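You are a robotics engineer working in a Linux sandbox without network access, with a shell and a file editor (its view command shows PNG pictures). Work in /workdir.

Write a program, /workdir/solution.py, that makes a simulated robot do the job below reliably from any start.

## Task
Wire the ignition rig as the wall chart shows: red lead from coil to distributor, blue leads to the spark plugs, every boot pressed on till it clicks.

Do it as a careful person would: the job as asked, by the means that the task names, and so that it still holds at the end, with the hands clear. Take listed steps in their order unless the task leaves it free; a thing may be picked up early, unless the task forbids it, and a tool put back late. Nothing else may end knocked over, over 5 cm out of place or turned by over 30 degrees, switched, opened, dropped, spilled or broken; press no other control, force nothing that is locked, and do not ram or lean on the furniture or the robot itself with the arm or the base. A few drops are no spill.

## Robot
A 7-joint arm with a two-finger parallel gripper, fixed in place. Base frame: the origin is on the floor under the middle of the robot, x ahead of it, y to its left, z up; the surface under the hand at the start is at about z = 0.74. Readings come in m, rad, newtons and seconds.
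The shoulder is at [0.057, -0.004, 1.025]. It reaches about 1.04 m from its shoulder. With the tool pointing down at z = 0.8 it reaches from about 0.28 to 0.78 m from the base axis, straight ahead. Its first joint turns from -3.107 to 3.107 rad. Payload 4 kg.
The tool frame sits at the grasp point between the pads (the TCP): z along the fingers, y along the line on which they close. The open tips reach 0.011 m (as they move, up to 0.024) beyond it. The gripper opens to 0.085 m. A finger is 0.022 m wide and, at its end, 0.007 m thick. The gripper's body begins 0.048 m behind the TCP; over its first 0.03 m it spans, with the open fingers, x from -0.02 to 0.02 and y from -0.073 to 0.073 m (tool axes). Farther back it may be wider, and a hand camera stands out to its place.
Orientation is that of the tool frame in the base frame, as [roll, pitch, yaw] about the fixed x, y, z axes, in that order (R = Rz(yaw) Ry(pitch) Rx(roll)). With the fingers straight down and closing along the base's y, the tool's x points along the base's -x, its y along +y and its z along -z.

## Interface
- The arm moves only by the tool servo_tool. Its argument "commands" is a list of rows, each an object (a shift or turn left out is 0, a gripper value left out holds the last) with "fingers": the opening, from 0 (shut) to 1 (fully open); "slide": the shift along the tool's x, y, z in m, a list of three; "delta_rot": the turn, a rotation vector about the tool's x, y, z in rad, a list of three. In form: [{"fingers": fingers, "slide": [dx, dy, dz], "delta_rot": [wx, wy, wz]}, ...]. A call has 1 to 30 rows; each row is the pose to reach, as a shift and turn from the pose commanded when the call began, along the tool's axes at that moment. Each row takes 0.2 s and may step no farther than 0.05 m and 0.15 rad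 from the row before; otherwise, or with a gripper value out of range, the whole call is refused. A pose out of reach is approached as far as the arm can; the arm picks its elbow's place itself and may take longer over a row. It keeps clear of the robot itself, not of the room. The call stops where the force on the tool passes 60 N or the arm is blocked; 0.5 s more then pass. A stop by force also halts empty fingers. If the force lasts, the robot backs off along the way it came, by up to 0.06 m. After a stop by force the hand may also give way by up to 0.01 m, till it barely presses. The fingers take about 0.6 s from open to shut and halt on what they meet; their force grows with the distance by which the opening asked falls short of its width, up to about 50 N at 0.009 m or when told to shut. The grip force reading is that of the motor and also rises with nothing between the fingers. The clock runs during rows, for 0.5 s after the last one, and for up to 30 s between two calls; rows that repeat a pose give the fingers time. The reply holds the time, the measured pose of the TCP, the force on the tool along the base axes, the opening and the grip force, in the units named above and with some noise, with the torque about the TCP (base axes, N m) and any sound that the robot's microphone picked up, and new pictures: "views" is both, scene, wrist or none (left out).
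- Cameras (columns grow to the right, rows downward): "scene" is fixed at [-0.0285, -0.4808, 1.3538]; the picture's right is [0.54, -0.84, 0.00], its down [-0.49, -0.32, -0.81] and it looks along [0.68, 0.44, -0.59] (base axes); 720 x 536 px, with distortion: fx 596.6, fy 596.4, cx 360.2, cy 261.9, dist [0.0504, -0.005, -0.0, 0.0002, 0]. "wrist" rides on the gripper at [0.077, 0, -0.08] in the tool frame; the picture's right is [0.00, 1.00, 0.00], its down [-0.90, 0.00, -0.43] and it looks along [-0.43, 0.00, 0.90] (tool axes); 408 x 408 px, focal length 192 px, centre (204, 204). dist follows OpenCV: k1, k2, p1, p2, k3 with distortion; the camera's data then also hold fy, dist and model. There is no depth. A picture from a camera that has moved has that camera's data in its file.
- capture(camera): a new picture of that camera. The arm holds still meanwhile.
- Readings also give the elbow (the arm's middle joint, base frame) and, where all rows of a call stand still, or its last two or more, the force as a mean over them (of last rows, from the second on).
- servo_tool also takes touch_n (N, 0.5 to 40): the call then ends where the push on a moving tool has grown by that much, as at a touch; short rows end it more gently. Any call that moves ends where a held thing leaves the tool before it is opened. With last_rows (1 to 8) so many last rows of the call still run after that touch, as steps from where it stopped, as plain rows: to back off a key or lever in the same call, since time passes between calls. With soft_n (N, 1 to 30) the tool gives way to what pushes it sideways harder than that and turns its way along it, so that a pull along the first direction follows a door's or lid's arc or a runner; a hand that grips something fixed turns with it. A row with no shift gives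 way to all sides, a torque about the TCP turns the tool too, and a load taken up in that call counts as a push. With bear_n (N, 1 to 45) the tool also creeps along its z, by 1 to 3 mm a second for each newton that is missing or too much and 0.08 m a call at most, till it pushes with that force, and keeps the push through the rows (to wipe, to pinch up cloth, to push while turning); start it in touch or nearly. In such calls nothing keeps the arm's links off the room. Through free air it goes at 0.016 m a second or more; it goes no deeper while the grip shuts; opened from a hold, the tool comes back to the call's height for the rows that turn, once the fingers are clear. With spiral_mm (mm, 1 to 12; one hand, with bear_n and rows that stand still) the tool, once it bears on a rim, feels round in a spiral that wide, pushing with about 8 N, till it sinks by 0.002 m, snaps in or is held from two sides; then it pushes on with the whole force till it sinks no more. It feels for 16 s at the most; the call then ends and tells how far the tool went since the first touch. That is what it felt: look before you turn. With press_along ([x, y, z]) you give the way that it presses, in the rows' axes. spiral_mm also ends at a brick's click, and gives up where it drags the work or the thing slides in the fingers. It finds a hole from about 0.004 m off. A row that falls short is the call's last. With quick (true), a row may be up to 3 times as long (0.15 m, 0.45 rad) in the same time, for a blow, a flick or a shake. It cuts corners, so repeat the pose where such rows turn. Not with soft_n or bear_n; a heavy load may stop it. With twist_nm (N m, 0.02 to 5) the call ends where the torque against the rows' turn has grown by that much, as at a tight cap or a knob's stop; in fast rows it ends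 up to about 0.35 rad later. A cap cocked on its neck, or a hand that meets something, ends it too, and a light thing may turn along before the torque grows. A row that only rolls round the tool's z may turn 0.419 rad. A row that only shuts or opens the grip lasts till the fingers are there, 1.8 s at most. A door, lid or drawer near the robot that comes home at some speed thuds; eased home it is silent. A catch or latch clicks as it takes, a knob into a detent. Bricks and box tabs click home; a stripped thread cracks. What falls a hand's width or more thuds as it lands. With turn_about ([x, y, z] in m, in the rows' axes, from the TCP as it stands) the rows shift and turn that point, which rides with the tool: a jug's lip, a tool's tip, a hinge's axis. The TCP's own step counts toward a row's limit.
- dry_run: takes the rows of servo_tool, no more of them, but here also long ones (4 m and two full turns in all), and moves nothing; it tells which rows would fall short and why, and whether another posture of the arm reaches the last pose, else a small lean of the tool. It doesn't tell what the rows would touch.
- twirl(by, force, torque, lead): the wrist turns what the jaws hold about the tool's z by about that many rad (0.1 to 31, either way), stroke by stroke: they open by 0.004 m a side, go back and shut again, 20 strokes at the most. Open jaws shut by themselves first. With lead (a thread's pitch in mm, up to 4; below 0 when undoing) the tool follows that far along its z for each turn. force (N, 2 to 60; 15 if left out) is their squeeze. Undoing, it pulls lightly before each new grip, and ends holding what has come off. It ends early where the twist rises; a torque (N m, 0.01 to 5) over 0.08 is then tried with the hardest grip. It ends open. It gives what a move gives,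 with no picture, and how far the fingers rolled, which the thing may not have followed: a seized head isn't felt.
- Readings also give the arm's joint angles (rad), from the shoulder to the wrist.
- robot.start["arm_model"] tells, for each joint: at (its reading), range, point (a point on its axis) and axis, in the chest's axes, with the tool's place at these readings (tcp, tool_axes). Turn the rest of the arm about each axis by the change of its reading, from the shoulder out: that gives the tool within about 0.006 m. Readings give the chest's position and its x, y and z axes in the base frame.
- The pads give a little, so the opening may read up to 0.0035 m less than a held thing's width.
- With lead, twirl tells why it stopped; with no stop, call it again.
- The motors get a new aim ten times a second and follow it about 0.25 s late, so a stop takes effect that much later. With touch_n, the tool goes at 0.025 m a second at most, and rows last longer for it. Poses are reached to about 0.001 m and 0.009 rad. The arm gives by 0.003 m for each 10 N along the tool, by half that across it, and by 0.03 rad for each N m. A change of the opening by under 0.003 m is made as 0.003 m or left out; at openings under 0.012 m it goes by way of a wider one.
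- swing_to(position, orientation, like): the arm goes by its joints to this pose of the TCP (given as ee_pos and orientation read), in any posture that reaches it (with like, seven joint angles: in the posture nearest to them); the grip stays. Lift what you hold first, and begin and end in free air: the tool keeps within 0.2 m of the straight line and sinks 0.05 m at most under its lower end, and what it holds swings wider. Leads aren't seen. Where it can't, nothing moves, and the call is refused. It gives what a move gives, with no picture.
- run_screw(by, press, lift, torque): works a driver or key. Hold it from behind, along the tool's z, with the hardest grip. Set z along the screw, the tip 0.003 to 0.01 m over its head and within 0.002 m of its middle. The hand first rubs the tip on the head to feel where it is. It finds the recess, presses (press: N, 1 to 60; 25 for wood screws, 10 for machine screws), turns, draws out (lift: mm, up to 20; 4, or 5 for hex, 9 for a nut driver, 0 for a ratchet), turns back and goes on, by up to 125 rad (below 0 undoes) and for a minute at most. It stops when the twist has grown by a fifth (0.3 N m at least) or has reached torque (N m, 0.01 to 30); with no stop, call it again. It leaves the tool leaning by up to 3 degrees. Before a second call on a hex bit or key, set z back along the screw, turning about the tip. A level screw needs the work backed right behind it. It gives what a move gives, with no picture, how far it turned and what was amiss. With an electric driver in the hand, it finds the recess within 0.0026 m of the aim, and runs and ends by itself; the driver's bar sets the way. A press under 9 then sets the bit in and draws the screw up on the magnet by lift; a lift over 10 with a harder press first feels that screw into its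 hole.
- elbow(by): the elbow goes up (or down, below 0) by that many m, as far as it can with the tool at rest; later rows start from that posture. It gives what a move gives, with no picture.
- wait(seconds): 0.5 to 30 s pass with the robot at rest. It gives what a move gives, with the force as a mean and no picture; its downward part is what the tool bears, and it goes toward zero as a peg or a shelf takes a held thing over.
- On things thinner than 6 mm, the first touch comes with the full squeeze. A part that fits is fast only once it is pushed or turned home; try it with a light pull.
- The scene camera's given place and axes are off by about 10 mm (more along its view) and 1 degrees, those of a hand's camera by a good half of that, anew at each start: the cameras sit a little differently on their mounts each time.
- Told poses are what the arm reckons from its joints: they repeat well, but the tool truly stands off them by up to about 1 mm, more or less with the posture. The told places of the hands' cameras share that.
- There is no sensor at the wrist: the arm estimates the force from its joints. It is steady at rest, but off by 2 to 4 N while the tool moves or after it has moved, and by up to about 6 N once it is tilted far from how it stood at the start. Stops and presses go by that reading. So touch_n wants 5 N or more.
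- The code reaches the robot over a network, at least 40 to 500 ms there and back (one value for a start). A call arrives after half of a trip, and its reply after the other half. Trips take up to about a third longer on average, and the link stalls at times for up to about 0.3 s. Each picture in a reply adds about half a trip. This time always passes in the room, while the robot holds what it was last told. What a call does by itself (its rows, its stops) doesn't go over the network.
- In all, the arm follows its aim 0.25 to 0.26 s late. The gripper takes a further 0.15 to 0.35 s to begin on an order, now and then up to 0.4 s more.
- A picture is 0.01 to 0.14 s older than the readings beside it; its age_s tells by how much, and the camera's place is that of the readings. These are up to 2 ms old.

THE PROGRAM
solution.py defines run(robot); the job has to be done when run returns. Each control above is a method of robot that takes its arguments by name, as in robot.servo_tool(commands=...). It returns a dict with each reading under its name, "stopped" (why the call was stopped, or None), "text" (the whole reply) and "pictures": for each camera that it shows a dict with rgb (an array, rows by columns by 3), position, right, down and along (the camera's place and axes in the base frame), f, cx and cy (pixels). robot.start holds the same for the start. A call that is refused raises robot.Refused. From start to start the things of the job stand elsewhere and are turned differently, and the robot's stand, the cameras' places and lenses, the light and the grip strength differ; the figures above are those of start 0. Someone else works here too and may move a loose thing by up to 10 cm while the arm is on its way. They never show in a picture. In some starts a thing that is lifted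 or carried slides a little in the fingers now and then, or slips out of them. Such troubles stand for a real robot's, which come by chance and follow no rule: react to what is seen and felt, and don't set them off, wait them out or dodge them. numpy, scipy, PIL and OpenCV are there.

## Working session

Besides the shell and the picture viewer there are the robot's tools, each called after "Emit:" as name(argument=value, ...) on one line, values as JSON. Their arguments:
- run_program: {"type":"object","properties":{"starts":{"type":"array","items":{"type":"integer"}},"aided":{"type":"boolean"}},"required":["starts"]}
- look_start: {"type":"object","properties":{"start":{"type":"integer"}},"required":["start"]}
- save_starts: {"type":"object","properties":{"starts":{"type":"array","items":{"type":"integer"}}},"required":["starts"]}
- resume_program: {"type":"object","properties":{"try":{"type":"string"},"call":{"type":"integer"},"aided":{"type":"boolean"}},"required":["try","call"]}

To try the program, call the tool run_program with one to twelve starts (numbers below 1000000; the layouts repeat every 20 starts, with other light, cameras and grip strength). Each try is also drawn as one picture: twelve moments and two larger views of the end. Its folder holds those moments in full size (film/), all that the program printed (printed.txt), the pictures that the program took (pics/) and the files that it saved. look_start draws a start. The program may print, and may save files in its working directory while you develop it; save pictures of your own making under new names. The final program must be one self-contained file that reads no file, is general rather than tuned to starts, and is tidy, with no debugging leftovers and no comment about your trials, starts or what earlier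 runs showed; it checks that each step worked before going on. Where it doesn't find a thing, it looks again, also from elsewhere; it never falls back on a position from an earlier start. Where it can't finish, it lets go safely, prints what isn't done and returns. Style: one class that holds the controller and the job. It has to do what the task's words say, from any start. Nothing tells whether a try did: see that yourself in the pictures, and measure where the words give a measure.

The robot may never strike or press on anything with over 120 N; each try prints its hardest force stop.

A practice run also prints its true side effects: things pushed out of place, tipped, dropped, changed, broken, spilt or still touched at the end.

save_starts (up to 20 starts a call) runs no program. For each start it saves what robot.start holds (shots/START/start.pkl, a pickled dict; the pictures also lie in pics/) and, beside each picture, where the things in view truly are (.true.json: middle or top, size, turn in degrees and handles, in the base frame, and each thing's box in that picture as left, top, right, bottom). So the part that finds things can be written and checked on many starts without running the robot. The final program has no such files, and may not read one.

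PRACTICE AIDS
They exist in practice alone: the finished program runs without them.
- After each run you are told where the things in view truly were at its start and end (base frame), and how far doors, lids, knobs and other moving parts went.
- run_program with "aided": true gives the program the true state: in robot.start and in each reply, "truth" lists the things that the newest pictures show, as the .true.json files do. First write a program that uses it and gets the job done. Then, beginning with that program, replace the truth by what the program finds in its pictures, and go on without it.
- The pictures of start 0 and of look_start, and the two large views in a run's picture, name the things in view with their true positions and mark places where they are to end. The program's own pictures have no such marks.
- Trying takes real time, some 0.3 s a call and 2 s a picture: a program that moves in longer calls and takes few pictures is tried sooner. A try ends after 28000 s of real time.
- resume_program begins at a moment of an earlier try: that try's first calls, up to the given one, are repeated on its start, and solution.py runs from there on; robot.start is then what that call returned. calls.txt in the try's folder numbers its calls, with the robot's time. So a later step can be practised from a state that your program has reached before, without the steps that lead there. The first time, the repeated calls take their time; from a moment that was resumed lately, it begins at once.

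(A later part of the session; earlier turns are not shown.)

```bash
cd /workdir && cat src/a_head.py src/b_motion.py
```

```text
"""Wire the ignition rig as the wall chart shows.

Work is done in the rig's frame: x runs along the board from the coil to plug 4, y points to the wall,
z is the height over the floor. A boot is given by its mouth and by its axis, which points out of the mouth.
"""
from contextlib import suppress
from functools import reduce
from itertools import product
from types import SimpleNamespace as Record

import cv2
import numpy as np
from scipy.optimize import least_squares, linear_sum_assignment
from scipy.spatial import cKDTree
from scipy.spatial.transform import Rotation

UP = np.array([0.0, 0.0, 1.0])
RING = np.array([(np.cos(angle), np.sin(angle), 0.0) for angle in np.radians(np.arange(0, 360, 20))])

# The bench and the rig that is bolted to it.
BENCH_TOP, BENCH_END = 0.74, 0.59
CAP_X, COIL_X, TOWER = -0.067, -0.202, 0.0226
POSTS = {                                                   # the tops of the posts, numbered as on the chart
    "coil": (COIL_X, 0.0, 0.8495), "centre tower": (CAP_X, 0.0, 0.8495),
    "tower 1": (CAP_X - TOWER, -TOWER, 0.8413), "tower 2": (CAP_X + TOWER, -TOWER, 0.8413),
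    "tower 3": (CAP_X - TOWER, TOWER, 0.8413), "tower 4": (CAP_X + TOWER, TOWER, 0.8413),
    "plug 1": (0.048, 0.0, 0.8225), "plug 2": (0.103, 0.0, 0.8225),
    "plug 3": (0.158, 0.0, 0.8225), "plug 4": (0.213, 0.0, 0.8225),
}
POSTS = {name: np.array(top) for name, top in POSTS.items()}
BOLTS = np.array([(x, y, 0.7515) for x in (-0.243, 0.243) for y in (-0.052, 0.052)])
MARKS = np.vstack([BOLTS, [top for name, top in POSTS.items() if "plug" not in name]])
BOXES = [(-0.257, 0.257, 0.065, 0.748), (0.019, 0.242, 0.027, 0.782)]        # from x, to x, half depth, top
DRUMS = ([(CAP_X, 0.0, 0.043, 0.823), (COIL_X, 0.0, 0.026, 0.836)]           # x, y, radius, top
         + [(x, y, 0.006, z) for x, y, z in POSTS.values()]
         + [(x, y, 0.0105, z - (0.033 if "plug" in name else 0.014)) for name, (x, y, z) in POSTS.items()])

# The leads, in the order of work. Each goes on the first post named, then on the second.
WIRING = [("red", "coil", "centre tower"), ("blue", "tower 1", "plug 1"), ("blue", "tower 2", "plug 2"),
          ("blue", "tower 3", "plug 3"), ("blue", "tower 4", "plug 4")]
PARTNER = {a: b for _, *posts in WIRING for a, b in (posts, posts[::-1])}
CORD_LENGTH = {"red": 0.287, "blue": 0.431}
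CORD_RADIUS, BOOT_RADIUS = 0.0035, 0.0095
SHORT, LONG = 0.028, 0.046
WOOD = np.array([1.0, 0.82, 0.59])                          # the bench's colour in white light

# The hand.
FULL_GAP, GRIP_GAP, PINCH_GAP, RELEASE_GAP = 0.085, 0.0178, 0.0058, 0.029
OPENINGS = [(0.036, 0.0), (0.028, 0.3)]                     # openings to take a boot with, and their risk
SKEWS = [(0.0, 0.024), (0.45, 0.03), (0.8, 0.046), (1.05, 0.07)]       # angles to pinch a cord at, and their openings
STAND_OFF = 0.05                                            # from this far the hand goes straight to a boot
PADS = 18                                                   # so many of the hand's spheres make up the pads
CAMERA = np.array([0.077, 0.0, -0.08])
CAMERA_AXES = np.array([[0.0, 1.0, 0.0], [-0.9027, 0.0, -0.4303], [-0.4303, 0.0, 0.9027]])
CLEAR_ROWS = 232                                            # picture rows that the fingers leave free
BARE_TOOL = Record(offset=np.zeros(3), axes=np.eye(3))
REST = np.array([0.0, 0.2, 0.0, 1.6, 0.0, 0.5, 0.0])        # a plain posture, with the hand high over the rig


class Trouble(Exception):
    """A step that did not work out."""


def unit(v):
    v = np.asarray(v, float)
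    return v / np.maximum(np.linalg.norm(v, axis=-1, keepdims=True), 1e-12)


def dot(a, b):
    return (a * b).sum(-1)


def wrap(angle):
    return (angle + np.pi) % (2 * np.pi) - np.pi


def heading(angle):
    return np.stack([np.cos(angle), np.sin(angle), np.zeros_like(angle)], -1)


def turn(vector):
    """Rotation matrices of rotation vectors."""
    vector = np.asarray(vector, float)
    return Rotation.from_rotvec(vector.reshape(-1, 3)).as_matrix().reshape(vector.shape + (3,))


def turn_vector(matrix):
    return Rotation.from_matrix(matrix.reshape(-1, 3, 3)).as_rotvec().reshape(matrix.shape[:-1])


def transposed(matrix):
    return np.swapaxes(matrix, -1, -2)


def apply(matrix, vector):
    return (matrix @ np.asarray(vector)[..., None])[..., 0]


def frame(z, x):
    """Axes with this z, and with their x as near to the given one as can be."""
    z, x = np.broadcast_arrays(unit(z), x)
    x = unit(x - z * dot(x, z)[..., None])
    return np.stack([x, np.cross(z, x), z], -1)


def shortest_turn(a, b):
    """The rotation vector that takes direction a to direction b."""
    axis = np.cross(a, b)
    return unit(axis) * np.arctan2(np.linalg.norm(axis, axis=-1), dot(a, b))[..., None]


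def to_state(position, axes):
    """A tool pose as six numbers that interpolate well: place, lean from straight down, twist."""
    lean = shortest_turn(-UP, axes[..., 2])
    side = apply(turn(-lean), axes[..., 0])
    return np.concatenate([position, lean[..., :2], azimuth(side)[..., None]], -1)


def from_state(state):
    lean = np.concatenate([state[..., 3:5], np.zeros_like(state[..., :1])], -1)
    return state[..., :3], turn(lean) @ frame(-UP, heading(state[..., 5]))


def grid(*axes):
    return np.stack(np.meshgrid(*axes, indexing="ij"), -1).reshape(-1, len(axes))


def resample(points, spacing):
    run = np.r_[0, np.cumsum(np.linalg.norm(np.diff(points, axis=0), axis=1))]
    at = np.linspace(0, run[-1], max(2, int(round(run[-1] / spacing)) + 1))
    return np.stack([np.interp(at, run, column) for column in points.T], -1)


def sample(image, pixels):
    """Values of an image at pixel positions of any shape."""
    flat = np.asarray(pixels, np.float32).reshape(-1, 2)
    count = len(flat)
    flat = np.concatenate([flat, np.zeros((1024 - count % 1024, 2), np.float32)]).reshape(-1, 1024, 2)
    values = cv2.remap(image, flat, None, cv2.INTER_LINEAR, borderMode=cv2.BORDER_CONSTANT)
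    return values.reshape(-1, *image.shape[2:])[:count].reshape(pixels.shape[:-1] + image.shape[2:])


def project(view, points):
    """Pixels and depths of points in a view."""
    local = (points - view.position) @ view.axes.T
    depth = local[..., 2]
    pixels = local[..., :2] / np.maximum(depth, 1e-3)[..., None] * view.f + view.centre
    return np.where(depth[..., None] > 0.01, np.clip(pixels, -999, 9999), -999), depth


def hand_spheres(gap):
    """The hand as spheres in the tool's frame: x, y, z, radius. The pads come first."""
    tip, inner = finger_reach(gap), gap / 2
    finger = [(x, inner + 0.0035, tip - back, 0.0035) for x in (-0.008, 0.0, 0.008) for back in (0.003, 0.011, 0.02)]
    finger += [(x, inner + 0.0065, tip - 0.032, 0.0065) for x in (-0.006, 0.006)]
    finger += [(x, inner + 0.012, tip - 0.049, 0.011) for x in (-0.008, 0.008)]
    finger += [(0.0, 0.6 * inner + 0.028, -0.048, 0.016), (0.0, 0.3 * inner + 0.044, -0.072, 0.016)]
    both = [(x, side * y, z, radius) for x, y, z, radius in finger for side in (-1, 1)]
    body = [(0, 0, -0.068, 0.024), (0, -0.025, -0.088, 0.028), (0, 0.025, -0.088, 0.028), (0, 0, -0.118, 0.042),
            (-0.045, 0, -0.118, 0.025), (0.083, 0, -0.093, 0.024), (0.055, 0, -0.11, 0.014),
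            (0.055, -0.025, -0.158, 0.026), (0.055, 0.025, -0.158, 0.026)]
    return np.array(both + body + [(0, 0, -back, 0.048) for back in (0.16, 0.21, 0.26, 0.31)])


def holds(length):
    """Ways to hold a boot, as tool poses in a frame at its mouth: z along its axis, x towards the hand.

    A length of 0 stands for a point of a cord.
    """
    depths = (0.005, 0.0075, 0.011) if length else (0.002, 0.005, 0.011)
    slant, side, depth = grid(np.radians([28, 34, 42, 50, 60, 70, 80, 90]), (1, -1), depths).T
    slant, side, depth = (column[(slant > 0.85) | (side > 0) & (slant > 0.7 * (length == 0))] for column in (slant, side, depth))
    sine, cosine, zero = np.sin(slant), np.cos(slant), np.zeros_like(slant)
    axes = frame(np.c_[-sine, zero, cosine], side[:, None] * np.c_[cosine, zero, sine])
    behind = 0.022 * sine + (0.012 if length == LONG else 0.001) if length else 0.011 * sine ** 4
    offsets = np.c_[-depth, zero, -behind] - apply(axes, np.c_[-0.011 * side, zero, zero + finger_reach(GRIP_GAP)])
    costs = 130 * (0.011 - depth) + (0.4 * abs(slant - 0.65) if length else cosine) + 0.2 * (side < 0)
    return Record(offset=offsets, axes=axes, cost=costs, depth=depth)


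def held_pose(hold, mouth, axes):
    """The tool's pose for a boot's pose."""
    return mouth + apply(axes, hold.offset), axes @ hold.axes


def arch(start, start_way, end, end_way, length):
    """The rough shape of a stiff cord that leaves its two ends in these directions."""
    t = np.linspace(0, 1, 40)[:, None]
    handles = np.linspace(0.02, 0.7 * length, 20)[:, None, None]
    curves = ((1 - t) ** 3 * start + 3 * (1 - t) ** 2 * t * (start + handles * start_way)
              + 3 * (1 - t) * t ** 2 * (end + handles * end_way) + t ** 3 * end)
    return curves[abs(np.linalg.norm(np.diff(curves, axis=1), axis=2).sum(1) - length).argmin()]


def off_board(points):
    """How far points are from the rig's board, seen from above."""
    return np.maximum(abs(points[..., 0]) - BOXES[0][1], abs(points[..., 1]) - BOXES[0][2])


def other_boot(cord, boot):
    return cord.boots[cord.boots[0] is boot]


def lag(gap):
    """How much deeper the hand has to go for widely opened fingertips to stand where closed ones will."""
    return finger_reach(0.03) - finger_reach(gap) if gap > 0.04 else 0.0


def azimuth(v):
    return np.arctan2(v[..., 1], v[..., 0])


def finger_reach(gap):
    """How far the fingertips stand beyond the tool's centre point."""
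    return np.interp(gap, (0.0, 0.02, 0.04, 0.06, 0.085), (0.0243, 0.0236, 0.0216, 0.018, 0.011))


class IgnitionWirer:
    def __init__(self, robot):
        self.robot = robot
        self.random = np.random.default_rng(0)
        self.mount = np.zeros(6)                            # the hand camera's shift and turn on its mount
        self.front, self.wall = -0.12, 0.30                 # cautious limits until the bench has been measured
        self.bench_measured = False
        self.views = []
        self.cords, self.boots = [], []
        self.guesses = []                                   # where a cord that has not been seen yet may be
        self.seated = []                                    # the posts that have their boot
        self.grip = None
        self.clicked = self.popped = False                  # whether a boot has been heard to go on, or to come off
        self.tried = []                                     # the places where the hand has gone for a lead
        self.detours = 0                                    # leads moved aside since the last boot went on
        self.reply = robot.start
        self.gap = self.reply["finger_gap"]
        self.set_frame(np.zeros(4))

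    # ------------------------------------------------------------------ the arm

    def set_frame(self, place):
        """Work from now on in the frame of a rig at this x, y, height offset and yaw."""
        self.place = np.array(place, float)
        self.origin, self.rig_axes = self.place[:3], turn(self.place[3] * UP)
        start, model = self.robot.start, self.robot.start["arm_model"]
        chest = np.array(start["chest axes"]) @ self.rig_axes
        offset = (start["chest position"] - self.origin) @ self.rig_axes
        self.joint_zero, self.joint_range = np.array(model["at"]), np.array(model["range"])
        self.joint_points = np.array(model["point"]) @ chest + offset
        self.joint_axes = unit(np.array(model["axis"]) @ chest)
        tool_axes = np.array(model["tool_axes"]) @ chest
        self.tool_zero = (np.array(model["tcp"]) @ chest + offset, frame(tool_axes[2], tool_axes[0]))
        self.shoulder = self.joint_points[1]
        self.read(self.reply)
        self.take_stock()

    def read(self, reply):
        self.reply = reply
        self.position = (np.array(reply["ee_pos"]) - self.origin) @ self.rig_axes
        self.axes = self.rig_axes.T @ Rotation.from_euler("xyz", reply["orientation"]).as_matrix()
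        self.force = np.array(reply.get("mean force", reply["contact_force"])) @ self.rig_axes
        self.joints = np.array(reply["joint angles"])
        self.clicked |= "snap" in str(reply.get("heard"))
        self.popped |= "pop" in str(reply.get("heard"))

    def forward(self, joints):
        """The tool's poses, the joints' points and the joints' axes for many sets of joint angles."""
        axes, shift = np.eye(3)[None], np.zeros((len(joints), 3))
        points, directions = [], []
        for point, axis, angle in zip(self.joint_points, self.joint_axes, (joints - self.joint_zero).T):
            points.append(axes @ point + shift)
            axes = axes @ turn(angle[:, None] * axis)
            directions.append(axes @ axis)
            shift = points[-1] - axes @ point
        return axes @ self.tool_zero[0] + shift, axes @ self.tool_zero[1], np.stack(points, 1), np.stack(directions, 1)

    def track(self, joints, position, axes, rounds=3):
        """Step the joints to the poses by the least motion, as the arm does. Gives joints, miss and elbow."""
        low, high = self.joint_range[:, 0] + 0.04, self.joint_range[:, 1] - 0.04
        low[3] = max(low[3], 0.25)
        for _ in range(rounds):
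            at, turned, points, directions = self.forward(joints)
            miss = np.c_[position - at, 0.3 * turn_vector(axes @ transposed(turned))]
            jacobian = transposed(np.concatenate([np.cross(directions, at[:, None] - points), 0.3 * directions], -1))
            for _ in range(2):
                gram = jacobian @ transposed(jacobian) + 2e-4 * np.eye(6)
                step = (transposed(jacobian) @ np.linalg.solve(gram, miss[..., None]))[..., 0]
                jacobian = jacobian * ~(((joints + step < low) & (step < 0)) | ((joints + step > high) & (step > 0)))[:, None]
            step *= np.minimum(1, 0.35 / np.maximum(abs(step).max(1, keepdims=True), 1e-9))
            joints = np.clip(joints + step, low, high)
        return joints, np.linalg.norm(miss, axis=1), points[:, 3]

    def posture(self, position, axes):
        """The arm at these poses with its elbow up: its strain (over 0 is too much), roll, elbow and forward lean."""
        upper = np.linalg.norm(self.joint_points[3] - self.shoulder)
        fore = np.linalg.norm(self.joint_points[5] - self.joint_points[3])
        along = axes[..., 2]
        wrist = position - np.linalg.norm(self.tool_zero[0] - self.joint_points[5]) * along
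        span = np.linalg.norm(wrist - self.shoulder, axis=-1)
        line = frame(wrist - self.shoulder, UP)
        out = np.clip((span ** 2 + upper ** 2 - fore ** 2) / (2 * span), -upper, upper)
        elbow = self.shoulder + out[..., None] * line[..., 2] + np.sqrt(upper ** 2 - out ** 2)[..., None] * line[..., 0]
        forearm = unit(wrist - elbow)
        bend = shortest_turn(forearm, along)
        top = apply(turn(bend), np.cross(line[..., 1], forearm))
        roll = np.arctan2(dot(axes[..., 1], top), dot(axes[..., 0], top))
        flat = np.linalg.norm((position - self.shoulder)[..., :2], axis=-1)
        strain = np.max([(span - (upper + fore - 0.017)) * 10, (0.29 - span) * 10, (0.24 - flat) * 10,
                         np.linalg.norm(bend, axis=-1) - 1.88, abs(roll) - 2.75], axis=0)
        lean = dot(unit(elbow - self.shoulder), unit(line[..., 2] * [1, 1, 0]))
        return Record(strain=strain, roll=roll, elbow=elbow, lean=lean)

    def backward(self, elbow):
        """How far the elbow gets behind the robot on its left, where the robot's own body is in the way."""
        x, y, _ = np.moveaxis(self.origin + elbow @ self.rig_axes.T, -1, 0)
        return np.minimum(0.02 - x, y + 0.04).clip(0)

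    def servo(self, rows, **options):
        try:
            self.read(self.robot.servo_tool(commands=rows, **options))
        except self.robot.Refused as refusal:
            raise Trouble(f"a move was refused: {refusal}")
        return self.reply

    def follow(self, states, speed=0.04, gap=None, rest=0, **options):
        """Take the tool through these states, easing in and out. Tells whether it got to the last."""
        way = np.vstack([to_state(*self.aim), np.reshape(states, (-1, 6))])
        way[:, 5] = np.unwrap(way[:, 5])
        steps = np.diff(way, axis=0)
        rows_needed = np.maximum(np.linalg.norm(steps[:, :3], axis=1) / speed,
                                 (np.linalg.norm(steps[:, 3:5], axis=1) + abs(steps[:, 5])) / min(0.135, 4.5 * speed))
        run = np.r_[0, np.cumsum(rows_needed + 1e-9)]
        weights = np.ones(int(np.ceil(run[-1])) + (run[-1] > 1.5))
        weights[[0, -1]] = 0.5 if len(weights) > 2 else 1.0
        at = np.r_[np.cumsum(weights) / weights.sum() * run[-1], [run[-1]] * rest]
        return self.run_rows(*from_state(np.stack([np.interp(at, run, column) for column in way.T], -1)), gap, **options)

    def run_rows(self, positions, axes, gap=None, **options):
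        """Take the tool through these poses, one to a row. Tells whether it got to the last."""
        if gap is not None:
            self.gap = gap
        for chunk in np.array_split(np.arange(len(positions)), (len(positions) + 21) // 22):
            rows = [{"slide": ((positions[i] - self.aim[0]) @ self.aim[1]).tolist(),
                     "delta_rot": turn_vector(self.aim[1].T @ axes[i]).tolist()} for i in chunk]
            if gap is not None:
                rows[0]["fingers"] = gap / FULL_GAP
            self.servo(rows, **options)
            self.aim = (positions[chunk[-1]], axes[chunk[-1]])
            if self.reply["stopped"] or "out of reach" in self.reply["text"]:
                self.take_stock()
                return False
        return True

    def take_stock(self):
        """Reckon further moves from the measured pose, so that small errors do not add up."""
        self.aim = (self.position, self.axes)

    def progress(self, route):
        """The index of the state of a route that the tool is nearest to."""
        position, axes = from_state(route)
        turns = np.linalg.norm(turn_vector(axes @ self.axes.T), axis=1)
        return int((np.linalg.norm(position - self.position, axis=1) + 0.1 * turns).argmin())

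    def shift(self, offset, **options):
        return self.follow(to_state(self.aim[0] + offset, self.aim[1]), **options)

    def set_gap(self, gap):
        self.gap = gap
        return self.servo([{"fingers": gap / FULL_GAP}])["finger_gap"]

    # ------------------------------------------------------------------ keeping clear

    def furniture_distance(self, points):
        x, y, z = points[..., 0], points[..., 1], points[..., 2]
        distance = np.minimum(z - BENCH_TOP, self.wall - y - 0.015 * np.clip((z - 0.78) / 0.03, 0, 1))
        near = (z < 0.93) & (abs(y) < 0.15) & (abs(x) < 0.34)
        x, y, z = x[near], y[near], z[near]
        outside = [(np.maximum(np.maximum(left - x, x - right), abs(y) - half), top) for left, right, half, top in BOXES]
        outside += [(np.hypot(x - cx, y - cy) - radius, top) for cx, cy, radius, top in DRUMS]
        gaps = [np.where((side > 0) & (z > top), np.hypot(side, z - top), np.maximum(side, z - top))
                for side, top in outside]
        distance[near] = np.minimum(distance[near], np.min(gaps, axis=0))
        return distance

    @staticmethod
    def cloud(parts):
        """A function that gives the distance of points from the nearest of these lines of points."""
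        tree = cKDTree(np.vstack([np.full((1, 3), 9.0)] + list(parts)))
        return lambda points: np.minimum(tree.query(points, distance_upper_bound=0.12)[0], 0.12)

    @staticmethod
    def boot_core(boot):
        return boot.mouth - np.linspace(0.005, boot.length - 0.009, 5)[:, None] * boot.axis

    def obstacles(self, boot=None, cord=None):
        """Distance functions for the seated boots, the loose boots and the cords, but for this boot or lead."""
        skipped = [boot] + (cord.boots if cord else [])
        loose = [other for other in self.boots if other.post is None and not any(other is own for own in skipped)]
        lines = [other.points for other in self.cords if other is not cord] + self.guesses
        return (self.cloud(self.boot_core(self.seated_boot(post)) for post in self.seated),
                self.cloud(self.boot_core(other) for other in loose),
                self.cloud(resample(line, 0.004) for line in lines))

    def clearances(self, position, axes, spheres, obstacles):
        """For each pose, and each sphere and the forearm: the gap to what is fixed, and to what gives way."""
        wrist = position - 0.31 * axes[..., 2]
        forearm = wrist[..., None, :] + np.array([[0.15], [0.3], [0.5]]) * (self.posture(position, axes).elbow - wrist)[..., None, :]
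        centres = np.concatenate([position[..., None, :] + spheres[:, :3] @ transposed(axes), forearm], -2)
        radii = np.r_[spheres[:, 3], [0.055] * 3]
        seated, loose, cords = obstacles
        hard = np.minimum(self.furniture_distance(centres), seated(centres) - BOOT_RADIUS)
        soft = np.minimum(loose(centres) - BOOT_RADIUS, cords(centres) - CORD_RADIUS)
        return hard - radii, soft - radii

    def plan_route(self, start, goals, spheres, obstacles, hold=BARE_TOOL, penalty=None):
        """Tool states on the best way found from the start to one of the goals, or None.

        Start and goals are states of the tool, or of the boot if a hold is given.
        """
        count = 80
        ways = np.zeros((count, 4, 6))
        ways[:, 0], ways[:, 3] = start, goals[np.arange(count) % len(goals)]
        boldness = np.clip(np.linspace(-0.05, 1, count), 0, 1)[:, None]
        shares = np.sort(self.random.uniform(-0.3, 1.3, (count, 2, 2)), axis=1).clip(0, 1)
        ways[:, 1:3] = start + np.repeat(shares, 3, axis=2) * (ways[:, 3:] - start)
        ways[:, 1:3, 2] += boldness * self.random.uniform(0.0, 0.35, (count, 1))
        ways[:, 1:3, :2] += boldness[..., None] * self.random.normal(0, 0.07, (count, 2, 2))
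        outward = unit((ways[:, 1:3, :3] - self.shoulder) * [1, 1, 0])
        ways[:, 1:3, 3:5] += (boldness * self.random.uniform(-0.2, 0.7, (count, 2)))[..., None] * outward[..., 1::-1] * [1, -1]
        for spread in (1.0, 0.6, 0.4, 0.0):
            states, cost, risk = self.rate_ways(ways, spheres, obstacles, hold)
            if penalty:
                risk = risk + penalty(states)
            order = np.argsort(cost + risk)
            if risk[order[0]] < 0.05 or not spread:
                break
            ways = np.tile(ways[order[:8]], (count // 8, 1, 1))
            ways[8:, 1:3] += spread * self.random.normal(0, [0.035, 0.035, 0.035, 0.15, 0.15, 0.25], (count - 8, 2, 6))
        self.note("   route", round(cost[order[0]], 2), round(risk[order[0]], 2), spread, self.joints.round(1), self.predicted[order[0]].round(1), "top", states[order[0], :, 2].max().round(2))
        if risk[order[0]] > 50:
            return None
        return to_state(*held_pose(hold, *from_state(states[order[0]])))

    def rate_ways(self, ways, spheres, obstacles, hold):
        """Closely spaced states along each way, its effort, and its risk, which is over 100 if it cannot be gone."""
        legs = np.diff(ways, axis=1)
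        lengths = np.linalg.norm(legs[..., :3], axis=-1) + 0.2 * np.linalg.norm(legs[..., 3:], axis=-1) + 1e-6
        run = np.c_[np.zeros(len(ways)), np.cumsum(lengths, axis=1)]
        steps = np.linspace(0, 1, int(np.clip(np.median(run[:, -1]) / 0.02, 12, 60)))
        states = transposed(np.array([[np.interp(steps * r[-1], r, column) for column in way.T] for r, way in zip(run, ways)]))
        position, axes = held_pose(hold, *from_state(states))

        hard, soft = self.clearances(position, axes, spheres, obstacles)
        ends = np.minimum(hard[:, :1], hard[:, -1:])
        fault = np.clip(np.minimum(ends - 0.002, 0.008) - hard, 0, None).max((1, 2))
        closeness = 200 * np.clip(np.minimum(ends, 0.03) - hard, 0, None).max(-1)
        closeness += 400 * np.clip(np.clip(np.minimum(soft[:, :1], soft[:, -1:]), 0.006, 0.022) - soft, 0, None).max(-1)
        joints, (straight, cramp) = np.tile(self.joints, (len(ways), 1)), np.zeros((2, len(ways)))
        for step in range(1, len(steps)):
            joints, miss, elbow = self.track(joints, position[:, step], axes[:, step])
            fault = np.max([fault, miss - 0.012, 0.1 - self.furniture_distance(elbow)], axis=0)
            straight = np.max([straight, 0.35 - abs(joints[:, 1]), 0.3 - abs(joints[:, 5])], axis=0)
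            cramp = np.max([cramp, (0.15 - joints[:, 1]).clip(max=0.25), self.backward(elbow)], axis=0)
        wound = abs(joints[:, 4] + joints[:, 6] - self.posture(position[:, -1], axes[:, -1]).roll) > np.pi
        fault = np.max([fault, self.track(joints, position[:, -1], axes[:, -1])[1] - 0.002, 0.01 * wound], axis=0)
        awkward = np.clip(abs(joints[:, [2, 4, 6]]) - [0.8, 1.7, 2.6], 0, None) @ [0.6, 1.5, 1.5] + 1.5 * straight
        effort = run[:, -1] + ways[..., 2].max(1) + awkward
        self.predicted = joints
        return states, effort, closeness.mean(1) * run[:, -1] + 10 * cramp + (fault > 0) * (100 + 1000 * fault)

    def raise_elbow(self):
        """Bring the elbow back over the line from the shoulder to the wrist."""
        if abs(self.joints[2]) > 0.55 and self.joints[1] > 0 and self.posture(self.position, self.axes).lean > 0.2:
            try:
                self.read(self.robot.elbow(by=0.3))
            except self.robot.Refused:
                pass

    def go_to_rest(self):
        """Take the hand well clear of the rig and its leads, and swing the arm into its plain posture."""
        like = np.r_[azimuth(self.rig_axes @ (np.array([-0.3, 0.04, 0.0]) - self.shoulder)), REST[1:]]
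        (position,), (axes,), _, _ = self.forward(like[None])
        try:
            self.travel(position, axes)
        except Trouble:
            self.shift(max(position[2] - self.position[2], 0.0) * UP, speed=0.03)
        if abs(self.joints - like).max() > 1.0:
            try:
                self.read(self.robot.swing_to(position=(self.origin + self.rig_axes @ position).tolist(), like=like.tolist(),
                                              orientation=Rotation.from_matrix(self.rig_axes @ axes).as_euler("xyz").tolist()))
            except self.robot.Refused:
                self.note("SWING REFUSED")
                return
            self.note("swung", self.joints.round(1), self.position)
            self.take_stock()

    def unwind(self):
        """Return to the plain posture if the arm has wound itself up or leans over backwards."""
        _, shoulder, upper_roll, _, fore_roll, _, hand_roll = self.joints
        if shoulder < 0 or abs(upper_roll) > 1.25 or abs(fore_roll) > 2.0 or abs(fore_roll + hand_roll) > 3.4:
            self.note("UNWIND", self.joints.round(1))
            self.go_to_rest()

    def travel(self, position, axes, gap=None, rest=1):
        """Take the empty hand to this pose."""
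        spheres = hand_spheres(max(self.gap, gap or 0))
        for _ in range(2):
            start, goals = to_state(*self.aim), np.tile(to_state(position, axes), (2, 1))
            twist = wrap(goals[0, 5] - start[5])
            goals[:, 5] = start[5] + twist - [0, np.copysign(2 * np.pi, twist)]
            route = self.plan_route(start, goals, spheres, self.obstacles())
            arrived = route is not None and self.follow(route, speed=0.048, gap=gap, rest=rest)
            if route is not None and not arrived:
                self.follow(route[max(self.progress(route) - 1, 0)::-1][:5], speed=0.03)
            self.raise_elbow()
            self.take_stock()
            if arrived:
                return
        raise Trouble("no way to a pose")
```

```bash
cd /workdir && cat src/c_calib.py src/d_leads.py | head -c 29000
```

```text
    # ------------------------------------------------------------------ finding the rig

    def make_view(self, picture):
        """A picture with its camera's pose in the working frame, the mount's error taken out."""
        told = frame(picture["along"], np.array(picture["right"])).T
        position = picture["position"] + self.mount[:3] @ told
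        return Record(picture=picture, position=(position - self.origin) @ self.rig_axes,
                      axes=turn(self.mount[3:]).T @ told @ self.rig_axes,
                      f=picture["f"], centre=np.array([picture["cx"], picture["cy"]]))

    def take_view(self):
        self.views.append(self.make_view(self.robot.capture(camera="wrist")["pictures"]["wrist"]))

    @staticmethod
    def spot_rig(pictures, near=None):
        """The rough place of the green board with its red cap in the base frame, and how well it matches."""
        cell = 0.005
        xs, ys = (np.arange(-1.0, 1.0, cell),) * 2 if near is None else near[:2, None] + np.arange(-0.36, 0.36, cell)
        yaws = np.radians(np.arange(0, 360, 3)) if near is None else near[3] + np.radians(np.arange(-10, 11))
        maps, counts = np.zeros((2, 2, len(xs) * len(ys)), np.float32)
        for picture in pictures:
            red, green, blue = cv2.split(cv2.GaussianBlur(picture["rgb"].astype(np.float32), (0, 0), 0.7) + 3)
            masks = ((green > 1.17 * red) & (green > 1.08 * blue) & (green > 25),
                     (red > 1.65 * green) & (red > 1.8 * blue) & (red > 40))
            camera = np.array([picture["right"], picture["down"], picture["along"]])
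            for found, count, mask, height in zip(maps, counts, masks, (BOXES[0][3], DRUMS[0][3])):
                local = (grid(xs, ys, [height]) - picture["position"]) @ camera.T
                flat = local[:, :2] / np.maximum(local[:, 2:], 0.05)
                flat *= 1 + picture.get("dist", [0])[0] * dot(flat, flat)[:, None].clip(0, 1)
                pixels = (flat * picture["f"] + [picture["cx"], picture["cy"]]).clip(-99, 9999)
                found += sample(np.float32(mask), pixels) * (local[:, 2] > 0.05)
                count += sample(np.float32(green > 0.6 * np.median(green)), pixels) * (local[:, 2] > 0.05)
        board, cap = np.minimum(maps / np.maximum(counts, 1), 1).reshape(2, len(xs), len(ys))
        offsets = grid(*[np.arange(-62, 63) * cell] * 2).reshape(125, 125, 2)
        best = (-np.inf, None)
        for yaw in yaws:
            x, y = np.moveaxis(offsets @ turn(yaw * UP)[:2, :2], -1, 0)
            plate = 2.0 * ((abs(x) < 0.257) & (abs(y) < 0.065)) - ((abs(x) < 0.29) & (abs(y) < 0.1))
            match = cv2.filter2D(board, -1, plate) + cv2.filter2D(cap, -1, 2.0 * (np.hypot(x - CAP_X, y) < 0.043))
            i, j = np.unravel_index(match.argmax(), match.shape)
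            if match[i, j] > best[0]:
                best = (match[i, j], np.array([xs[i], ys[j], 0.0, yaw]))
        return best[1], best[0] * cell ** 2 / (0.514 * 0.13)

    @staticmethod
    def find_mark(view, point, is_bolt, gate):
        """The pixel of a bolt's head or a post's brass tip near this point, or None."""
        cell = 0.0005
        half = int((gate + 0.008) / cell)
        steps = np.arange(-half, half + 1) * cell
        patch = sample(view.picture["rgb"], project(view, grid(steps, steps, [0]) + point)[0])
        red, green, blue = patch.reshape(len(steps), len(steps), 3).transpose(2, 0, 1).astype(np.float32) + 5
        image = ((red + blue) / 2 - green) / (red + green + blue) if is_bolt else np.log(green)
        inner, outer = (0.0052, 0.008) if is_bolt else (0.003, 0.0052)
        rim = int(outer / cell)
        radius = np.hypot(*np.meshgrid(*[np.arange(-rim, rim + 1) * cell] * 2))
        disc = np.clip((inner - radius) / 0.0015 + 0.5, 0, 1).astype(np.float32)
        match = cv2.matchTemplate(image, disc, cv2.TM_CCOEFF_NORMED, mask=(radius <= outer).astype(np.float32))
        match = np.nan_to_num(match, nan=0, posinf=0, neginf=0)
        i, j = np.unravel_index(match.argmax(), match.shape)
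        if match[i, j] < 0.75 or min(i, j) == 0 or max(i, j) == len(match) - 1:
            return None
        fine = [(c - a) / (2 * (2 * b - a - c) + 1e-9) for a, b, c in (match[i - 1:i + 2, j], match[i, j - 1:j + 2])]
        return project(view, point + np.array([i + fine[0] + rim - half, j + fine[1] + rim - half, 0]) * cell)[0]

    def fit_rig(self):
        """Fit the rig's place and the camera's mount to the bolts and brass tips. Gives the marks that fit, if enough do."""
        pictures = [view.picture for view in self.views]

        def adopt(values):
            self.mount, self.origin, self.rig_axes = values[:6], values[6:9], turn(values[9] * UP)
            self.views = [self.make_view(picture) for picture in pictures]

        def errors(values):
            adopt(values)
            misses = [project(self.views[k], MARKS[i])[0] - pixel for k, i, pixel in seen]
            return np.r_[np.ravel(misses), values[:3] * 30, values[3:6] * 15, values[8] * 60]

        values, misses, seen = np.r_[self.mount, self.place], np.zeros(0), []
        for gate in (0.016, 0.012, 0.008, 0.005, 0.003):
            adopt(values)
            seen = []
            for k, view in enumerate(self.views):
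                for i, point in enumerate(MARKS):
                    column, row = project(view, point)[0]
                    if 8 < column < 400 and 8 < row < CLEAR_ROWS and unit(point - view.position)[2] < -0.68:
                        pixel = self.find_mark(view, point, i < len(BOLTS), gate)
                        if pixel is not None:
                            seen.append((k, i, pixel))
            fit = least_squares(errors, values, loss="cauchy", f_scale=max(0.4, 100 * gate), x_scale=0.01)
            values, misses = fit.x, np.linalg.norm(fit.fun[:2 * len(seen)].reshape(-1, 2), axis=1)
        adopt(values)
        self.set_frame(values[6:])
        good = [i for (_, i, _), miss in zip(seen, misses) if miss < 0.6]
        self.note("fit", len(good), len(seen), np.median(misses), values, np.bincount(good))
        return MARKS[good if len(good) >= max(24, 0.7 * len(seen)) and len(set(good)) >= 8 else []]

    def measure_bench(self):
        """Find the bench's front edge and the wall, where the wood ends."""
        ys = np.arange(-0.3, 0.5, 0.002)
        points = grid(np.arange(-0.4, 0.5, 0.01), ys, [BENCH_TOP])
        warmth = np.full((len(self.views), len(points)), np.nan)
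        for row, view in zip(warmth, self.views):
            pixels = project(view, points)[0]
            inside = (pixels > 1).all(1) & (pixels < [406, CLEAR_ROWS]).all(1)
            colour = sample(view.picture["rgb"], pixels[inside]) + 5.0
            row[inside] = np.log(colour[:, 1] / colour[:, 2])
        columns = warmth.reshape(-1, len(ys))
        drop = columns[:, :-4] - columns[:, 4:]
        known = np.isfinite(drop).sum(0) >= 15
        profile = np.zeros(drop.shape[1])
        profile[known] = np.nanmedian(drop[:, known], axis=0)
        profile, ys = np.convolve(profile, np.ones(3) / 3, "same"), ys[2:-2]
        if (profile * (ys > 0.2)).max() > 0.08:
            self.wall = ys[(profile * (ys > 0.2)).argmax()]
        if (profile * (ys < -0.08)).min() < -0.08:
            self.front = ys[(profile * (ys < -0.08)).argmin()]
        self.bench_measured = profile.max() > 0.08 and profile.min() < -0.08
        self.note("bench", self.front, self.wall, profile.min(), profile.max())

    def locate_rig(self, attempt):
        """Find the rig roughly from afar, then exactly from above, which also tells how the hand's camera sits."""
        pictures = self.robot.start["pictures"]
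        if attempt:
            swing = turn(0.5 * (-1) ** attempt * (attempt - 1) * UP)
            place = self.shoulder + swing @ (self.position - self.shoulder)
            self.shift(max(1.15 - self.position[2], 0.0) * UP)
            self.travel(np.r_[place[:2], 1.15], swing @ self.axes)
            pictures = {name: self.robot.capture(camera=name)["pictures"][name] for name in pictures}
        place, match = max((self.spot_rig([picture]) for picture in pictures.values()), key=lambda found: found[1])
        self.note("spot", place, match)
        if match < 0.4:
            raise Trouble("the rig was not seen")
        self.set_frame(place)
        self.raise_elbow()
        self.views = []
        roll = self.posture(self.position, self.axes).roll
        self.look(MARKS, 1, ranges=(0.36, 0.45), steep=True, roll=roll.clip(-2.2, 2.2))
        for share in (1.3, 0.2, -0.9, -1.9):
            self.look(MARKS, 1, ranges=(0.24, 0.34), steep=True, roll=np.sign(roll) * share)
        self.set_frame(self.spot_rig([view.picture for view in self.views], near=place)[0])
        if not (self.fit_rig()[:, 0] > 0.2).any():
            self.look(MARKS, 2, ranges=(0.2, 0.3), steep=True)
            self.look(BOLTS[2:], 2, ranges=(0.2, 0.35), steep=True)
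            if not len(self.fit_rig()):
                raise Trouble("the rig could not be measured")
        self.measure_light()

    # ------------------------------------------------------------------ choosing views

    def hidden_by_rig(self, eyes, points):
        """Whether the coil, the cap or the plug block stands between each eye and each point."""
        hidden = np.zeros((len(eyes), len(points)), bool)
        rays = eyes[:, None] - points
        for height in (0.77, 0.795, 0.82):
            share = (height - points[:, 2]) / np.maximum(rays[..., 2], 1e-3)
            x, y = np.moveaxis(points[:, :2] + share[..., None] * rays[..., :2], -1, 0)
            inside = (np.hypot(x - CAP_X, y) < 0.043) | (np.hypot(x - COIL_X, y) < 0.026)
            left, right, half, top = BOXES[1]
            hidden |= (share > 0) & (inside | ((height < top) & (left < x) & (x < right) & (abs(y) < half)))
        return hidden

    def information(self, eyes, axes, points, steep):
        """What a picture from each camera pose tells of each point's place, as 3 x 3 matrices."""
        rays = points - eyes[:, None]
        local = rays @ transposed(axes)
        flat = local[..., :2] / np.maximum(local[..., 2:], 1e-3)
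        seen = (local[..., 2] > 0.05) & (abs(flat) < 0.92).all(-1) & (flat[..., 1] < np.where(abs(flat[..., 0]) < 0.25, 0.6, 0.1))
        seen &= ~self.hidden_by_rig(eyes, points)
        way = unit(rays)
        seen &= way[..., 2] < (-0.75 if steep else np.interp(points[:, 2], (0.8, 0.95), (-0.55, -0.1)))
        return (np.eye(3) - way[..., None] * way[..., None, :]) * (seen / dot(rays, rays).clip(0.02))[..., None, None]

    def look(self, points, count, ranges, steep=False, roll=None, margin=0.03, gap=None):
        """Take pictures of these points from the places that add most to the pictures at hand."""
        tries = 4000
        targets = points[self.random.integers(len(points), size=tries)]
        targets += self.random.uniform(0, 1, (tries, 1)) * (points.mean(0) - targets)
        sight = unit(self.random.normal(0, 0.3 if steep else 0.75, (tries, 3)) * [1, 1, 0] - UP)
        eyes = targets - sight * self.random.uniform(*ranges, (tries, 1))
        along = unit(sight - self.random.uniform(0, 1.5, (tries, 1)) * UP + self.random.normal(0, 0.25, (tries, 3)))
        axes = frame(along, heading(self.random.uniform(-np.pi, np.pi, tries)))
        position = eyes - axes @ CAMERA
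        posture = self.posture(position, axes)
        rolls = posture.roll
        keep = (posture.strain < -0.05) & (posture.lean > 0.05) & (along[:, 2] < -0.45) & (abs(rolls) < 2.4)
        keep &= self.backward(posture.elbow) == 0
        if roll is not None:
            keep &= abs(rolls - roll) < 0.35
        ease = np.interp(posture.lean, (0.05, 0.3), (0.4, 1.0))
        position, axes, eyes, rolls, ease = (values[keep] for values in (position, axes, eyes, rolls, ease))
        hard, soft = self.clearances(position, axes, hand_spheres(gap or self.gap), self.obstacles())
        keep = np.flatnonzero((hard.min(1) > max(margin, 0.03)) & (soft.min(1) > margin))[:500]
        position, axes, eyes, rolls, ease = (values[keep] for values in (position, axes, eyes, rolls, ease))
        if not len(keep):
            raise Trouble("no place to look from")
        gains = self.information(eyes, CAMERA_AXES @ transposed(axes), points, steep)
        known = np.eye(3) * 0.03 / np.mean(ranges) ** 2 + np.zeros((len(points), 1, 1))
        for view in self.views:
            known = known + self.information(view.position[None], view.axes[None], points, steep)[0]
        stops = np.c_[position, 0.25 * axes[:, :, 2], 0.25 * rolls]
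        here = np.r_[self.position, 0.25 * self.axes[:, 2], 0.25 * self.posture(self.position, self.axes).roll]
        chosen = []
        for _ in range(count):
            worth = np.log(np.linalg.det(known + gains)).mean(1) - np.log(np.linalg.det(known)).mean()
            used = np.vstack([np.zeros(3), eyes[chosen]] + [view.position for view in self.views])
            worth *= np.minimum(np.linalg.norm(eyes[:, None] - used, axis=-1).min(1) / (0.4 * ranges[0]), 1)
            detour = np.linalg.norm(stops[:, None] - np.vstack([here, stops[chosen]]), axis=-1).min(1)
            chosen.append(int((worth * ease / (1 + 0.6 * detour)).argmax()))
            known = known + gains[chosen[-1]]
        while chosen:
            nearest = min(chosen, key=lambda i: np.linalg.norm(stops[i] - here))
            chosen.remove(nearest)
            try:
                self.unwind()
                self.travel(position[nearest], axes[nearest])
                if gap and self.gap != gap:
                    self.set_gap(gap)
            except Trouble:
                continue
            self.take_view()
            here = stops[nearest]


    # ------------------------------------------------------------------ seeing the leads

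    def measure_light(self):
        """The gains that turn the bench's wood into its nominal colour."""
        points = grid(np.arange(-0.45, 0.45, 0.01), np.r_[-0.11:-0.08:0.01, 0.08:0.28:0.01], [BENCH_TOP])
        colours = []
        for view in self.views:
            pixels = project(view, points)[0]
            colours.append(sample(view.picture["rgb"], pixels[(pixels > 1).all(1) & (pixels < [406, CLEAR_ROWS]).all(1)]))
        self.gains = np.float32(WOOD / np.median(np.vstack(colours), axis=0))

    def segment(self, view):
        """Give a view, at twice its size, its brightness and for each colour the depth inside that colour's patches."""
        if hasattr(view, "maps"):
            return
        colour = cv2.GaussianBlur(view.picture["rgb"] * self.gains, (0, 0), 0.4)
        red, green, blue = cv2.split(cv2.resize(colour, None, fx=2, fy=2, interpolation=cv2.INTER_CUBIC))
        value = np.maximum(np.maximum(red, green), blue)
        warm, greenish = (red - blue) / (red + 0.1), (green - (red + blue) / 2) / (green + 0.1)
        bluish, reddish = (blue - (red + green) / 2) / (blue + 0.1), (red - green) / (red + 0.1)

        grey = (warm < 0.22) & (greenish < 0.1) & (bluish < 0.17)
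        lower = (grey & (value < 0.72) | (value < 0.25)).astype(np.uint8)
        lower[:2 * CLEAR_ROWS - 40] = 0
        labels = cv2.connectedComponents(cv2.morphologyEx(lower, cv2.MORPH_OPEN, np.ones((5, 5))))[1]
        hand = np.isin(labels, labels[-1][labels[-1] > 0])
        free = cv2.dilate(hand.astype(np.uint8), np.ones((15, 15))) == 0
        rig = self.silhouette(view, [(radius + 0.002) * RING[:, None] + [(x, y, BOXES[0][3]), (x, y, top)]
                                     for x, y, radius, top in DRUMS])
        left, right, half, top = BOXES[1]
        block = self.silhouette(view, [grid((left, right), (-half, half), (BOXES[0][3], top))])
        rays = np.c_[(grid(*[np.arange(204) * 2.0] * 2)[:, ::-1] - view.centre) / view.f, np.ones(204 ** 2)] @ view.axes
        ground = view.position + rays * (BENCH_TOP - view.position[2]) / np.minimum(rays[:, 2:], -1e-3)
        on_bench = (abs(ground[:, 0]) < BENCH_END + 0.01) & (ground[:, 1] > self.front) & (ground[:, 1] < self.wall + 0.1)
        on_bench = cv2.resize(on_bench.astype(np.uint8).reshape(204, 204), value.shape) > 0

        faint = (cv2.morphologyEx(bluish, cv2.MORPH_TOPHAT, np.ones((15, 15))) > 0.3) & (bluish > 0.02) & (value > 0.58)
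        masks = {"blue": (bluish > 0.17) & (value > 0.38) | faint, "red": reddish > np.where(rig, 0.53, 0.35),
                 "dark": (warm < np.interp(value, (0.3, 0.55), (0.22, 0.29))) & (greenish < 0.1) & (bluish < 0.2) & (value < 0.62)}
        lead = cv2.dilate((masks["blue"] | masks["red"] | masks["dark"]).astype(np.uint8), np.ones((3, 3))) > 0
        against = np.float32(free * np.where(rig | block, 0.05, np.where(lead, 0.15, 1.0)))
        view.maps = {}
        for name, mask in masks.items():
            inside, outside = (cv2.distanceTransform(m.astype(np.uint8), cv2.DIST_L2, 3) for m in (mask, ~mask))
            trust = np.float32(free & on_bench & ~rig if name == "dark" else free)
            view.maps[name] = np.int16(100 * cv2.merge([(inside - outside).clip(-99, 99) / 2, trust, against]))
        view.edges = np.int16(1000 * cv2.merge([value, cv2.dilate(np.float32(masks["dark"]), np.ones((3, 3))), np.float32(free)]))

    @staticmethod
    def silhouette(view, bodies):
        """The pixels, at twice the view's size, that these convex bodies cover."""
        image = np.zeros((816, 816), np.uint8)
        for corners in bodies:
            pixels, depth = project(view, corners.reshape(-1, 3))
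            if depth.min() > 0.01:
                cv2.fillConvexPoly(image, cv2.convexHull(np.int32(2 * pixels + 1)), 1)
        return image > 0

    def evidence(self, points, colour, radius, views=None):
        """How well the views agree that a body of this colour and radius is centred on each point: 1 at best."""
        total, weight = np.zeros(points.shape[:-1]), np.full(points.shape[:-1], 0.7)
        for view in views or self.views:
            self.segment(view)
            pixels, depth = project(view, points)
            inside, trust, against = np.moveaxis(sample(view.maps[colour], 2 * pixels + 0.5), -1, 0) / np.float32(100)
            share = np.where(inside > 0, trust, against)
            total += share * np.clip(inside * depth / view.f / radius, -2.5, 1)
            weight += share
        return total / weight

    def spot_boots(self):
        """Likely boots: dark bodies with a cord at one end."""
        points = grid(np.arange(-0.62, BENCH_END, 0.005), np.arange(self.front - 0.02, self.wall, 0.005), np.arange(0.7495, 0.9, 0.005))
        for view in self.views:
            points = points[self.evidence(points, "dark", 0.007, [view]) > -0.4]
        worth = self.evidence(points, "dark", 0.007)
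        keep = (worth > 0.25) & (self.furniture_distance(points) > 0.004)
        points, worth = points[keep], worth[keep]
        axes = np.vstack([heading(np.linspace(0, 2 * np.pi, max(1, int(36 * np.cos(slope))), endpoint=False)) * np.cos(slope)
                          + np.sin(slope) * UP for slope in np.radians(np.arange(-90, 46, 15))])
        centres = []
        while len(points) and len(centres) < 700:
            centres.append(points[worth.argmax()])
            keep = np.linalg.norm(points - centres[-1], axis=1) > 0.0052
            points, worth = points[keep], worth[keep]
        if not centres:
            return []
        line = np.array(centres)[:, None, None] + axes[:, None] * np.array([-0.032, -0.024, -0.017, -0.004, 0.01])[:, None]
        body = self.evidence(line[:, :, 3:], "dark", 0.007).min(-1)
        stubs = np.array([self.evidence(line[:, :, :3], colour, CORD_RADIUS).mean(-1) for colour in CORD_LENGTH])
        worth = np.minimum(stubs.max(0), 0.6) + np.minimum(body, 0.6)
        worth[np.minimum(stubs.max(0), body) < 0.05] = 0
        found = []
        for _ in range(30):
            if worth.max() < 0.4:
                break
            i, j = np.unravel_index(worth.argmax(), worth.shape)
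            colour = list(CORD_LENGTH)[stubs[:, i, j].argmax()]
            tail = centres[i] - 0.0125 * axes[j]
            worth[np.linalg.norm(line[:, :, 2] - line[i, j, 2], axis=-1) < 0.012] = 0
            boot = max((self.fit_boot(Record(mouth=tail + length * axes[j], axis=axes[j], length=length, post=None))
                        for length in ((SHORT, LONG) if colour == "blue" else (SHORT,))), key=lambda fitted: fitted.quality)
            if boot.quality > 0.3:
                found.append((colour, boot))
        return found

    def overlap(self, boot, other):
        return np.linalg.norm(self.boot_core(boot)[:, None] - self.boot_core(other), axis=-1).min() < 0.011

    def outline(self, boot, view, gate):
        """Points of a boot's outline in a view, their outward normals, and the edges found near them."""
        stations = [(0.0, BOOT_RADIUS), (boot.length - 0.006, BOOT_RADIUS), (boot.length, 0.0055)]
        ring = RING @ frame(boot.axis, [0.3, 0.5, 0.8]).T
        corners = np.vstack([boot.mouth - back * boot.axis + radius * ring for back, radius in stations])
        pixels, depth = project(view, corners)
        if depth.min() < 0.04 or pixels.max(0).min() < 0 or pixels.min() > 408:
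            return None
        self.segment(view)
        hull = cv2.convexHull(np.float32(pixels), returnPoints=False)[:, 0]
        loop = resample(corners[np.r_[hull, hull[0]]], 0.0025)
        points, pixels = (loop[1:] + loop[:-1]) / 2, project(view, loop)[0]
        normals = unit(np.diff(pixels, axis=0))[:, ::-1] * [1, -1]
        pixels = project(view, points)[0]
        normals *= np.sign(dot(normals, pixels - pixels.mean(0)))[:, None]
        reach = max(1.5, gate * view.f / depth.mean())
        steps = np.arange(-reach - 1, reach + 1.01, 0.25)
        across = pixels[:, None] + steps[:, None] * normals[:, None]
        value, dark, free = np.moveaxis(sample(view.edges, 2 * across + 0.5), -1, 0) / 1000
        rise = (value[:, 6:-2] - value[:, 2:-6]) / (value[:, :-8] + 0.25) * dark[:, :-8] * (1 - 0.4 * (steps[4:-4] / reach) ** 2)
        best = rise.argmax(1)
        rows = np.arange(len(points))
        open_view = free.min(1) > 0.5
        found = open_view & (rise[rows, best] > 0.16) & (best > 0) & (best < rise.shape[1] - 1)
        return Record(view=view, points=points[found], normals=normals[found], scale=depth.mean() / view.f,
                      edges=(pixels + steps[4:-4][best, None] * normals)[found], count=open_view.sum())

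    def fit_boot(self, boot, views=None, gates=(0.007, 0.005, 0.003, 0.002)):
        """Move a boot until its outline lies on the edges in the views. Its quality is the share that does."""
        boot = Record(**vars(boot))
        for gate in gates:
            outlines = [found for found in (self.outline(boot, view, gate) for view in views or self.views) if found]
            middle, sides = boot.mouth - boot.axis * boot.length / 2, frame(boot.axis, [0.3, 0.5, 0.8])[:, :2]
            slopes, misses, noise = [np.zeros((0, 6))], [[]], [[]]
            for found in outlines:
                pixels, depth = project(found.view, found.points)
                pull = np.c_[found.normals, -dot(found.normals, pixels - found.view.centre) / found.view.f] @ found.view.axes
                stretch = np.linalg.norm(pull, axis=1)
                pull /= stretch[:, None]
                slopes.append(np.c_[pull, np.cross(found.points - middle, pull) @ sides, np.ones(len(pull))])
                misses.append(dot(found.normals, found.edges - pixels) * depth / found.view.f / stretch)
                noise.append(np.full(len(pull), 0.0003 + 0.3 * found.scale))
            slopes, misses, noise = np.vstack(slopes), np.concatenate(misses), np.concatenate(noise)
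            rims = boot.mouth - np.outer((0, boot.length - 0.006), boot.axis) - BOOT_RADIUS * frame(boot.axis, UP + 1e-6)[:, 0]
            lifts = np.c_[[UP, UP], np.cross(rims - middle, UP) @ sides, [0, 0]]
            sunk = np.where(rims[:, 1] > self.front, BENCH_TOP - 0.0005 - rims[:, 2], -1)
            step, left, resting = np.zeros(6), misses, sunk > 0
            for _ in range(5):
                weights = 1 / (noise ** 2 + (gate / 6) ** 2 + left ** 2)
                knowledge = slopes.T @ (slopes * weights[:, None]) + np.diag(np.array([0.004] * 3 + [0.15] * 2 + [0.0002]) ** -2)
                support = 1e9 * lifts.T * resting
                step = np.linalg.solve(knowledge + support @ lifts, slopes.T @ (weights * misses) + support @ sunk)
                left, resting = misses - slopes @ step, sunk > lifts @ step
            boot.axis = turn(sides @ step[3:5]) @ boot.axis
            boot.mouth = middle + step[:3] + boot.axis * boot.length / 2
        boot.doubt = np.sqrt(np.linalg.eigvalsh(np.linalg.inv(knowledge)[:3, :3])[-1])
        boot.quality = (abs(left) < 1.5 * noise).sum() / (sum(found.count for found in outlines) + 10)
        *inside, beyond = self.evidence(boot.mouth + np.outer((-0.015, -0.007, 0.005), boot.axis), "dark", 0.005, views)
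        boot.quality -= 0.4 * (max(beyond + 0.3, 0) + max(0.3 - min(inside), 0)) + 150 * max(boot.doubt - 0.0012, 0)
        return boot

    def trace(self, colour, boot, taken, goal=None):
        """Follow the cord from a boot's tail to its other boot, which may be known, keeping off what is taken."""
        step, length = 0.008, CORD_LENGTH[colour]
        far_length = LONG if colour == "blue" and boot.length == SHORT else SHORT
        bends = np.vstack([np.zeros((1, 3))] + [angle * RING[first::3] for first, angle in ((0, 0.16), (1, 0.34), (2, 0.34))])
        points, ways, scores = (boot.mouth - boot.length * boot.axis)[None], -boot.axis[None], np.zeros(1)
        history, best = [], None
        for count in range(1, int(length / step) + 4):
            sides = frame(ways, [0.3, 0.5, 0.8])
            ways = unit(ways[:, None] + bends @ transposed(sides)).reshape(-1, 3)
            parents = np.repeat(np.arange(len(points)), len(bends))
            history.append([points, None])
            points = points[parents] + step * ways
            scores = (scores[:, None] - 2.0 * dot(bends, bends)).ravel() + self.evidence(points, colour, CORD_RADIUS)
            scores -= 300 * np.clip(0.0025 + np.where(points[:, 1] > self.front, BENCH_TOP, 0) - points[:, 2], 0, None)
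            scores -= 250 * np.clip(0.005 - taken(points), 0, None)
            if goal:
                to_go = goal.mouth + (goal.length + min(0.04, max(length - count * step, 0))) * UP - points
                scores -= 40 * np.clip(np.linalg.norm(to_go, axis=1) - max(length - 0.02 - count * step, 0.012), 0, None)
            order = np.argsort(-scores)
            cells = np.c_[np.floor(points[order] / 0.003), np.round(ways[order] * 1.5)] @ 1009.0 ** np.r_[0:3, -1, -1.3, -1.6]
            keep = order[np.sort(np.unique(cells, return_index=True)[1])[:220]]
            points, ways, scores = points[keep], ways[keep], scores[keep]
            history[-1][1] = parents[keep]
            if abs(count * step - length) < 0.025:
                body = points[:, None] + ways[:, None] * np.linspace(0.006, far_length - 0.006, 4)[:, None]
                worth = ((scores / count * length / step + 6 * self.evidence(body, "dark", 0.007).mean(1))
                         - ((count * step - length) / 0.014) ** 2) / (length / step + 6)
                if best is None or worth.max() > best[0]:
                    best = (worth.max(), count, worth.argmax(), points[worth.argmax()], ways[worth.argmax()])
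        score, count, index, tail, way = best
        line = [tail]
        for earlier, parents in history[count - 1::-1]:
            index = parents[index]
            line.append(earlier[index])
        far = Record(mouth=tail + far_length * way, axis=way, length=far_length, post=None)
        return Record(colour=colour, points=np.array(line[::-1]), boots=[boot, goal or far], score=score)

    def seated_boot(self, post):
        length, depth = (LONG, 0.0165) if "plug" in post else (SHORT, 0.0113)
        return Record(mouth=POSTS[post] - depth * UP, axis=-UP, length=length, post=post, quality=1.0)

    def still_seated(self, colour, post):
        """Whether the views show a boot right down on this post, with its cord rising from it."""
        seat = self.seated_boot(post)
        fitted = self.fit_boot(seat, gates=(0.005, 0.003, 0.002))
        cord = self.evidence(seat.mouth + np.outer(seat.length + np.array([0.004, 0.008, 0.012]), UP), colour, CORD_RADIUS)
        if cord.mean() < -0.2 or (fitted.quality > 0.25 and fitted.mouth[2] - seat.mouth[2] > 0.0025): self.note("seat", post, cord.mean(), fitted.quality, fitted.mouth - seat.mouth)
        raised = self.popped and fitted.quality > 0.3 and fitted.mouth[2] - seat.mouth[2] > 0.003
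        return cord.mean() > (-0.9 if self.popped else -1.5) and not raised

    def find_leads(self):
        """Build the picture of all five leads from the view
```

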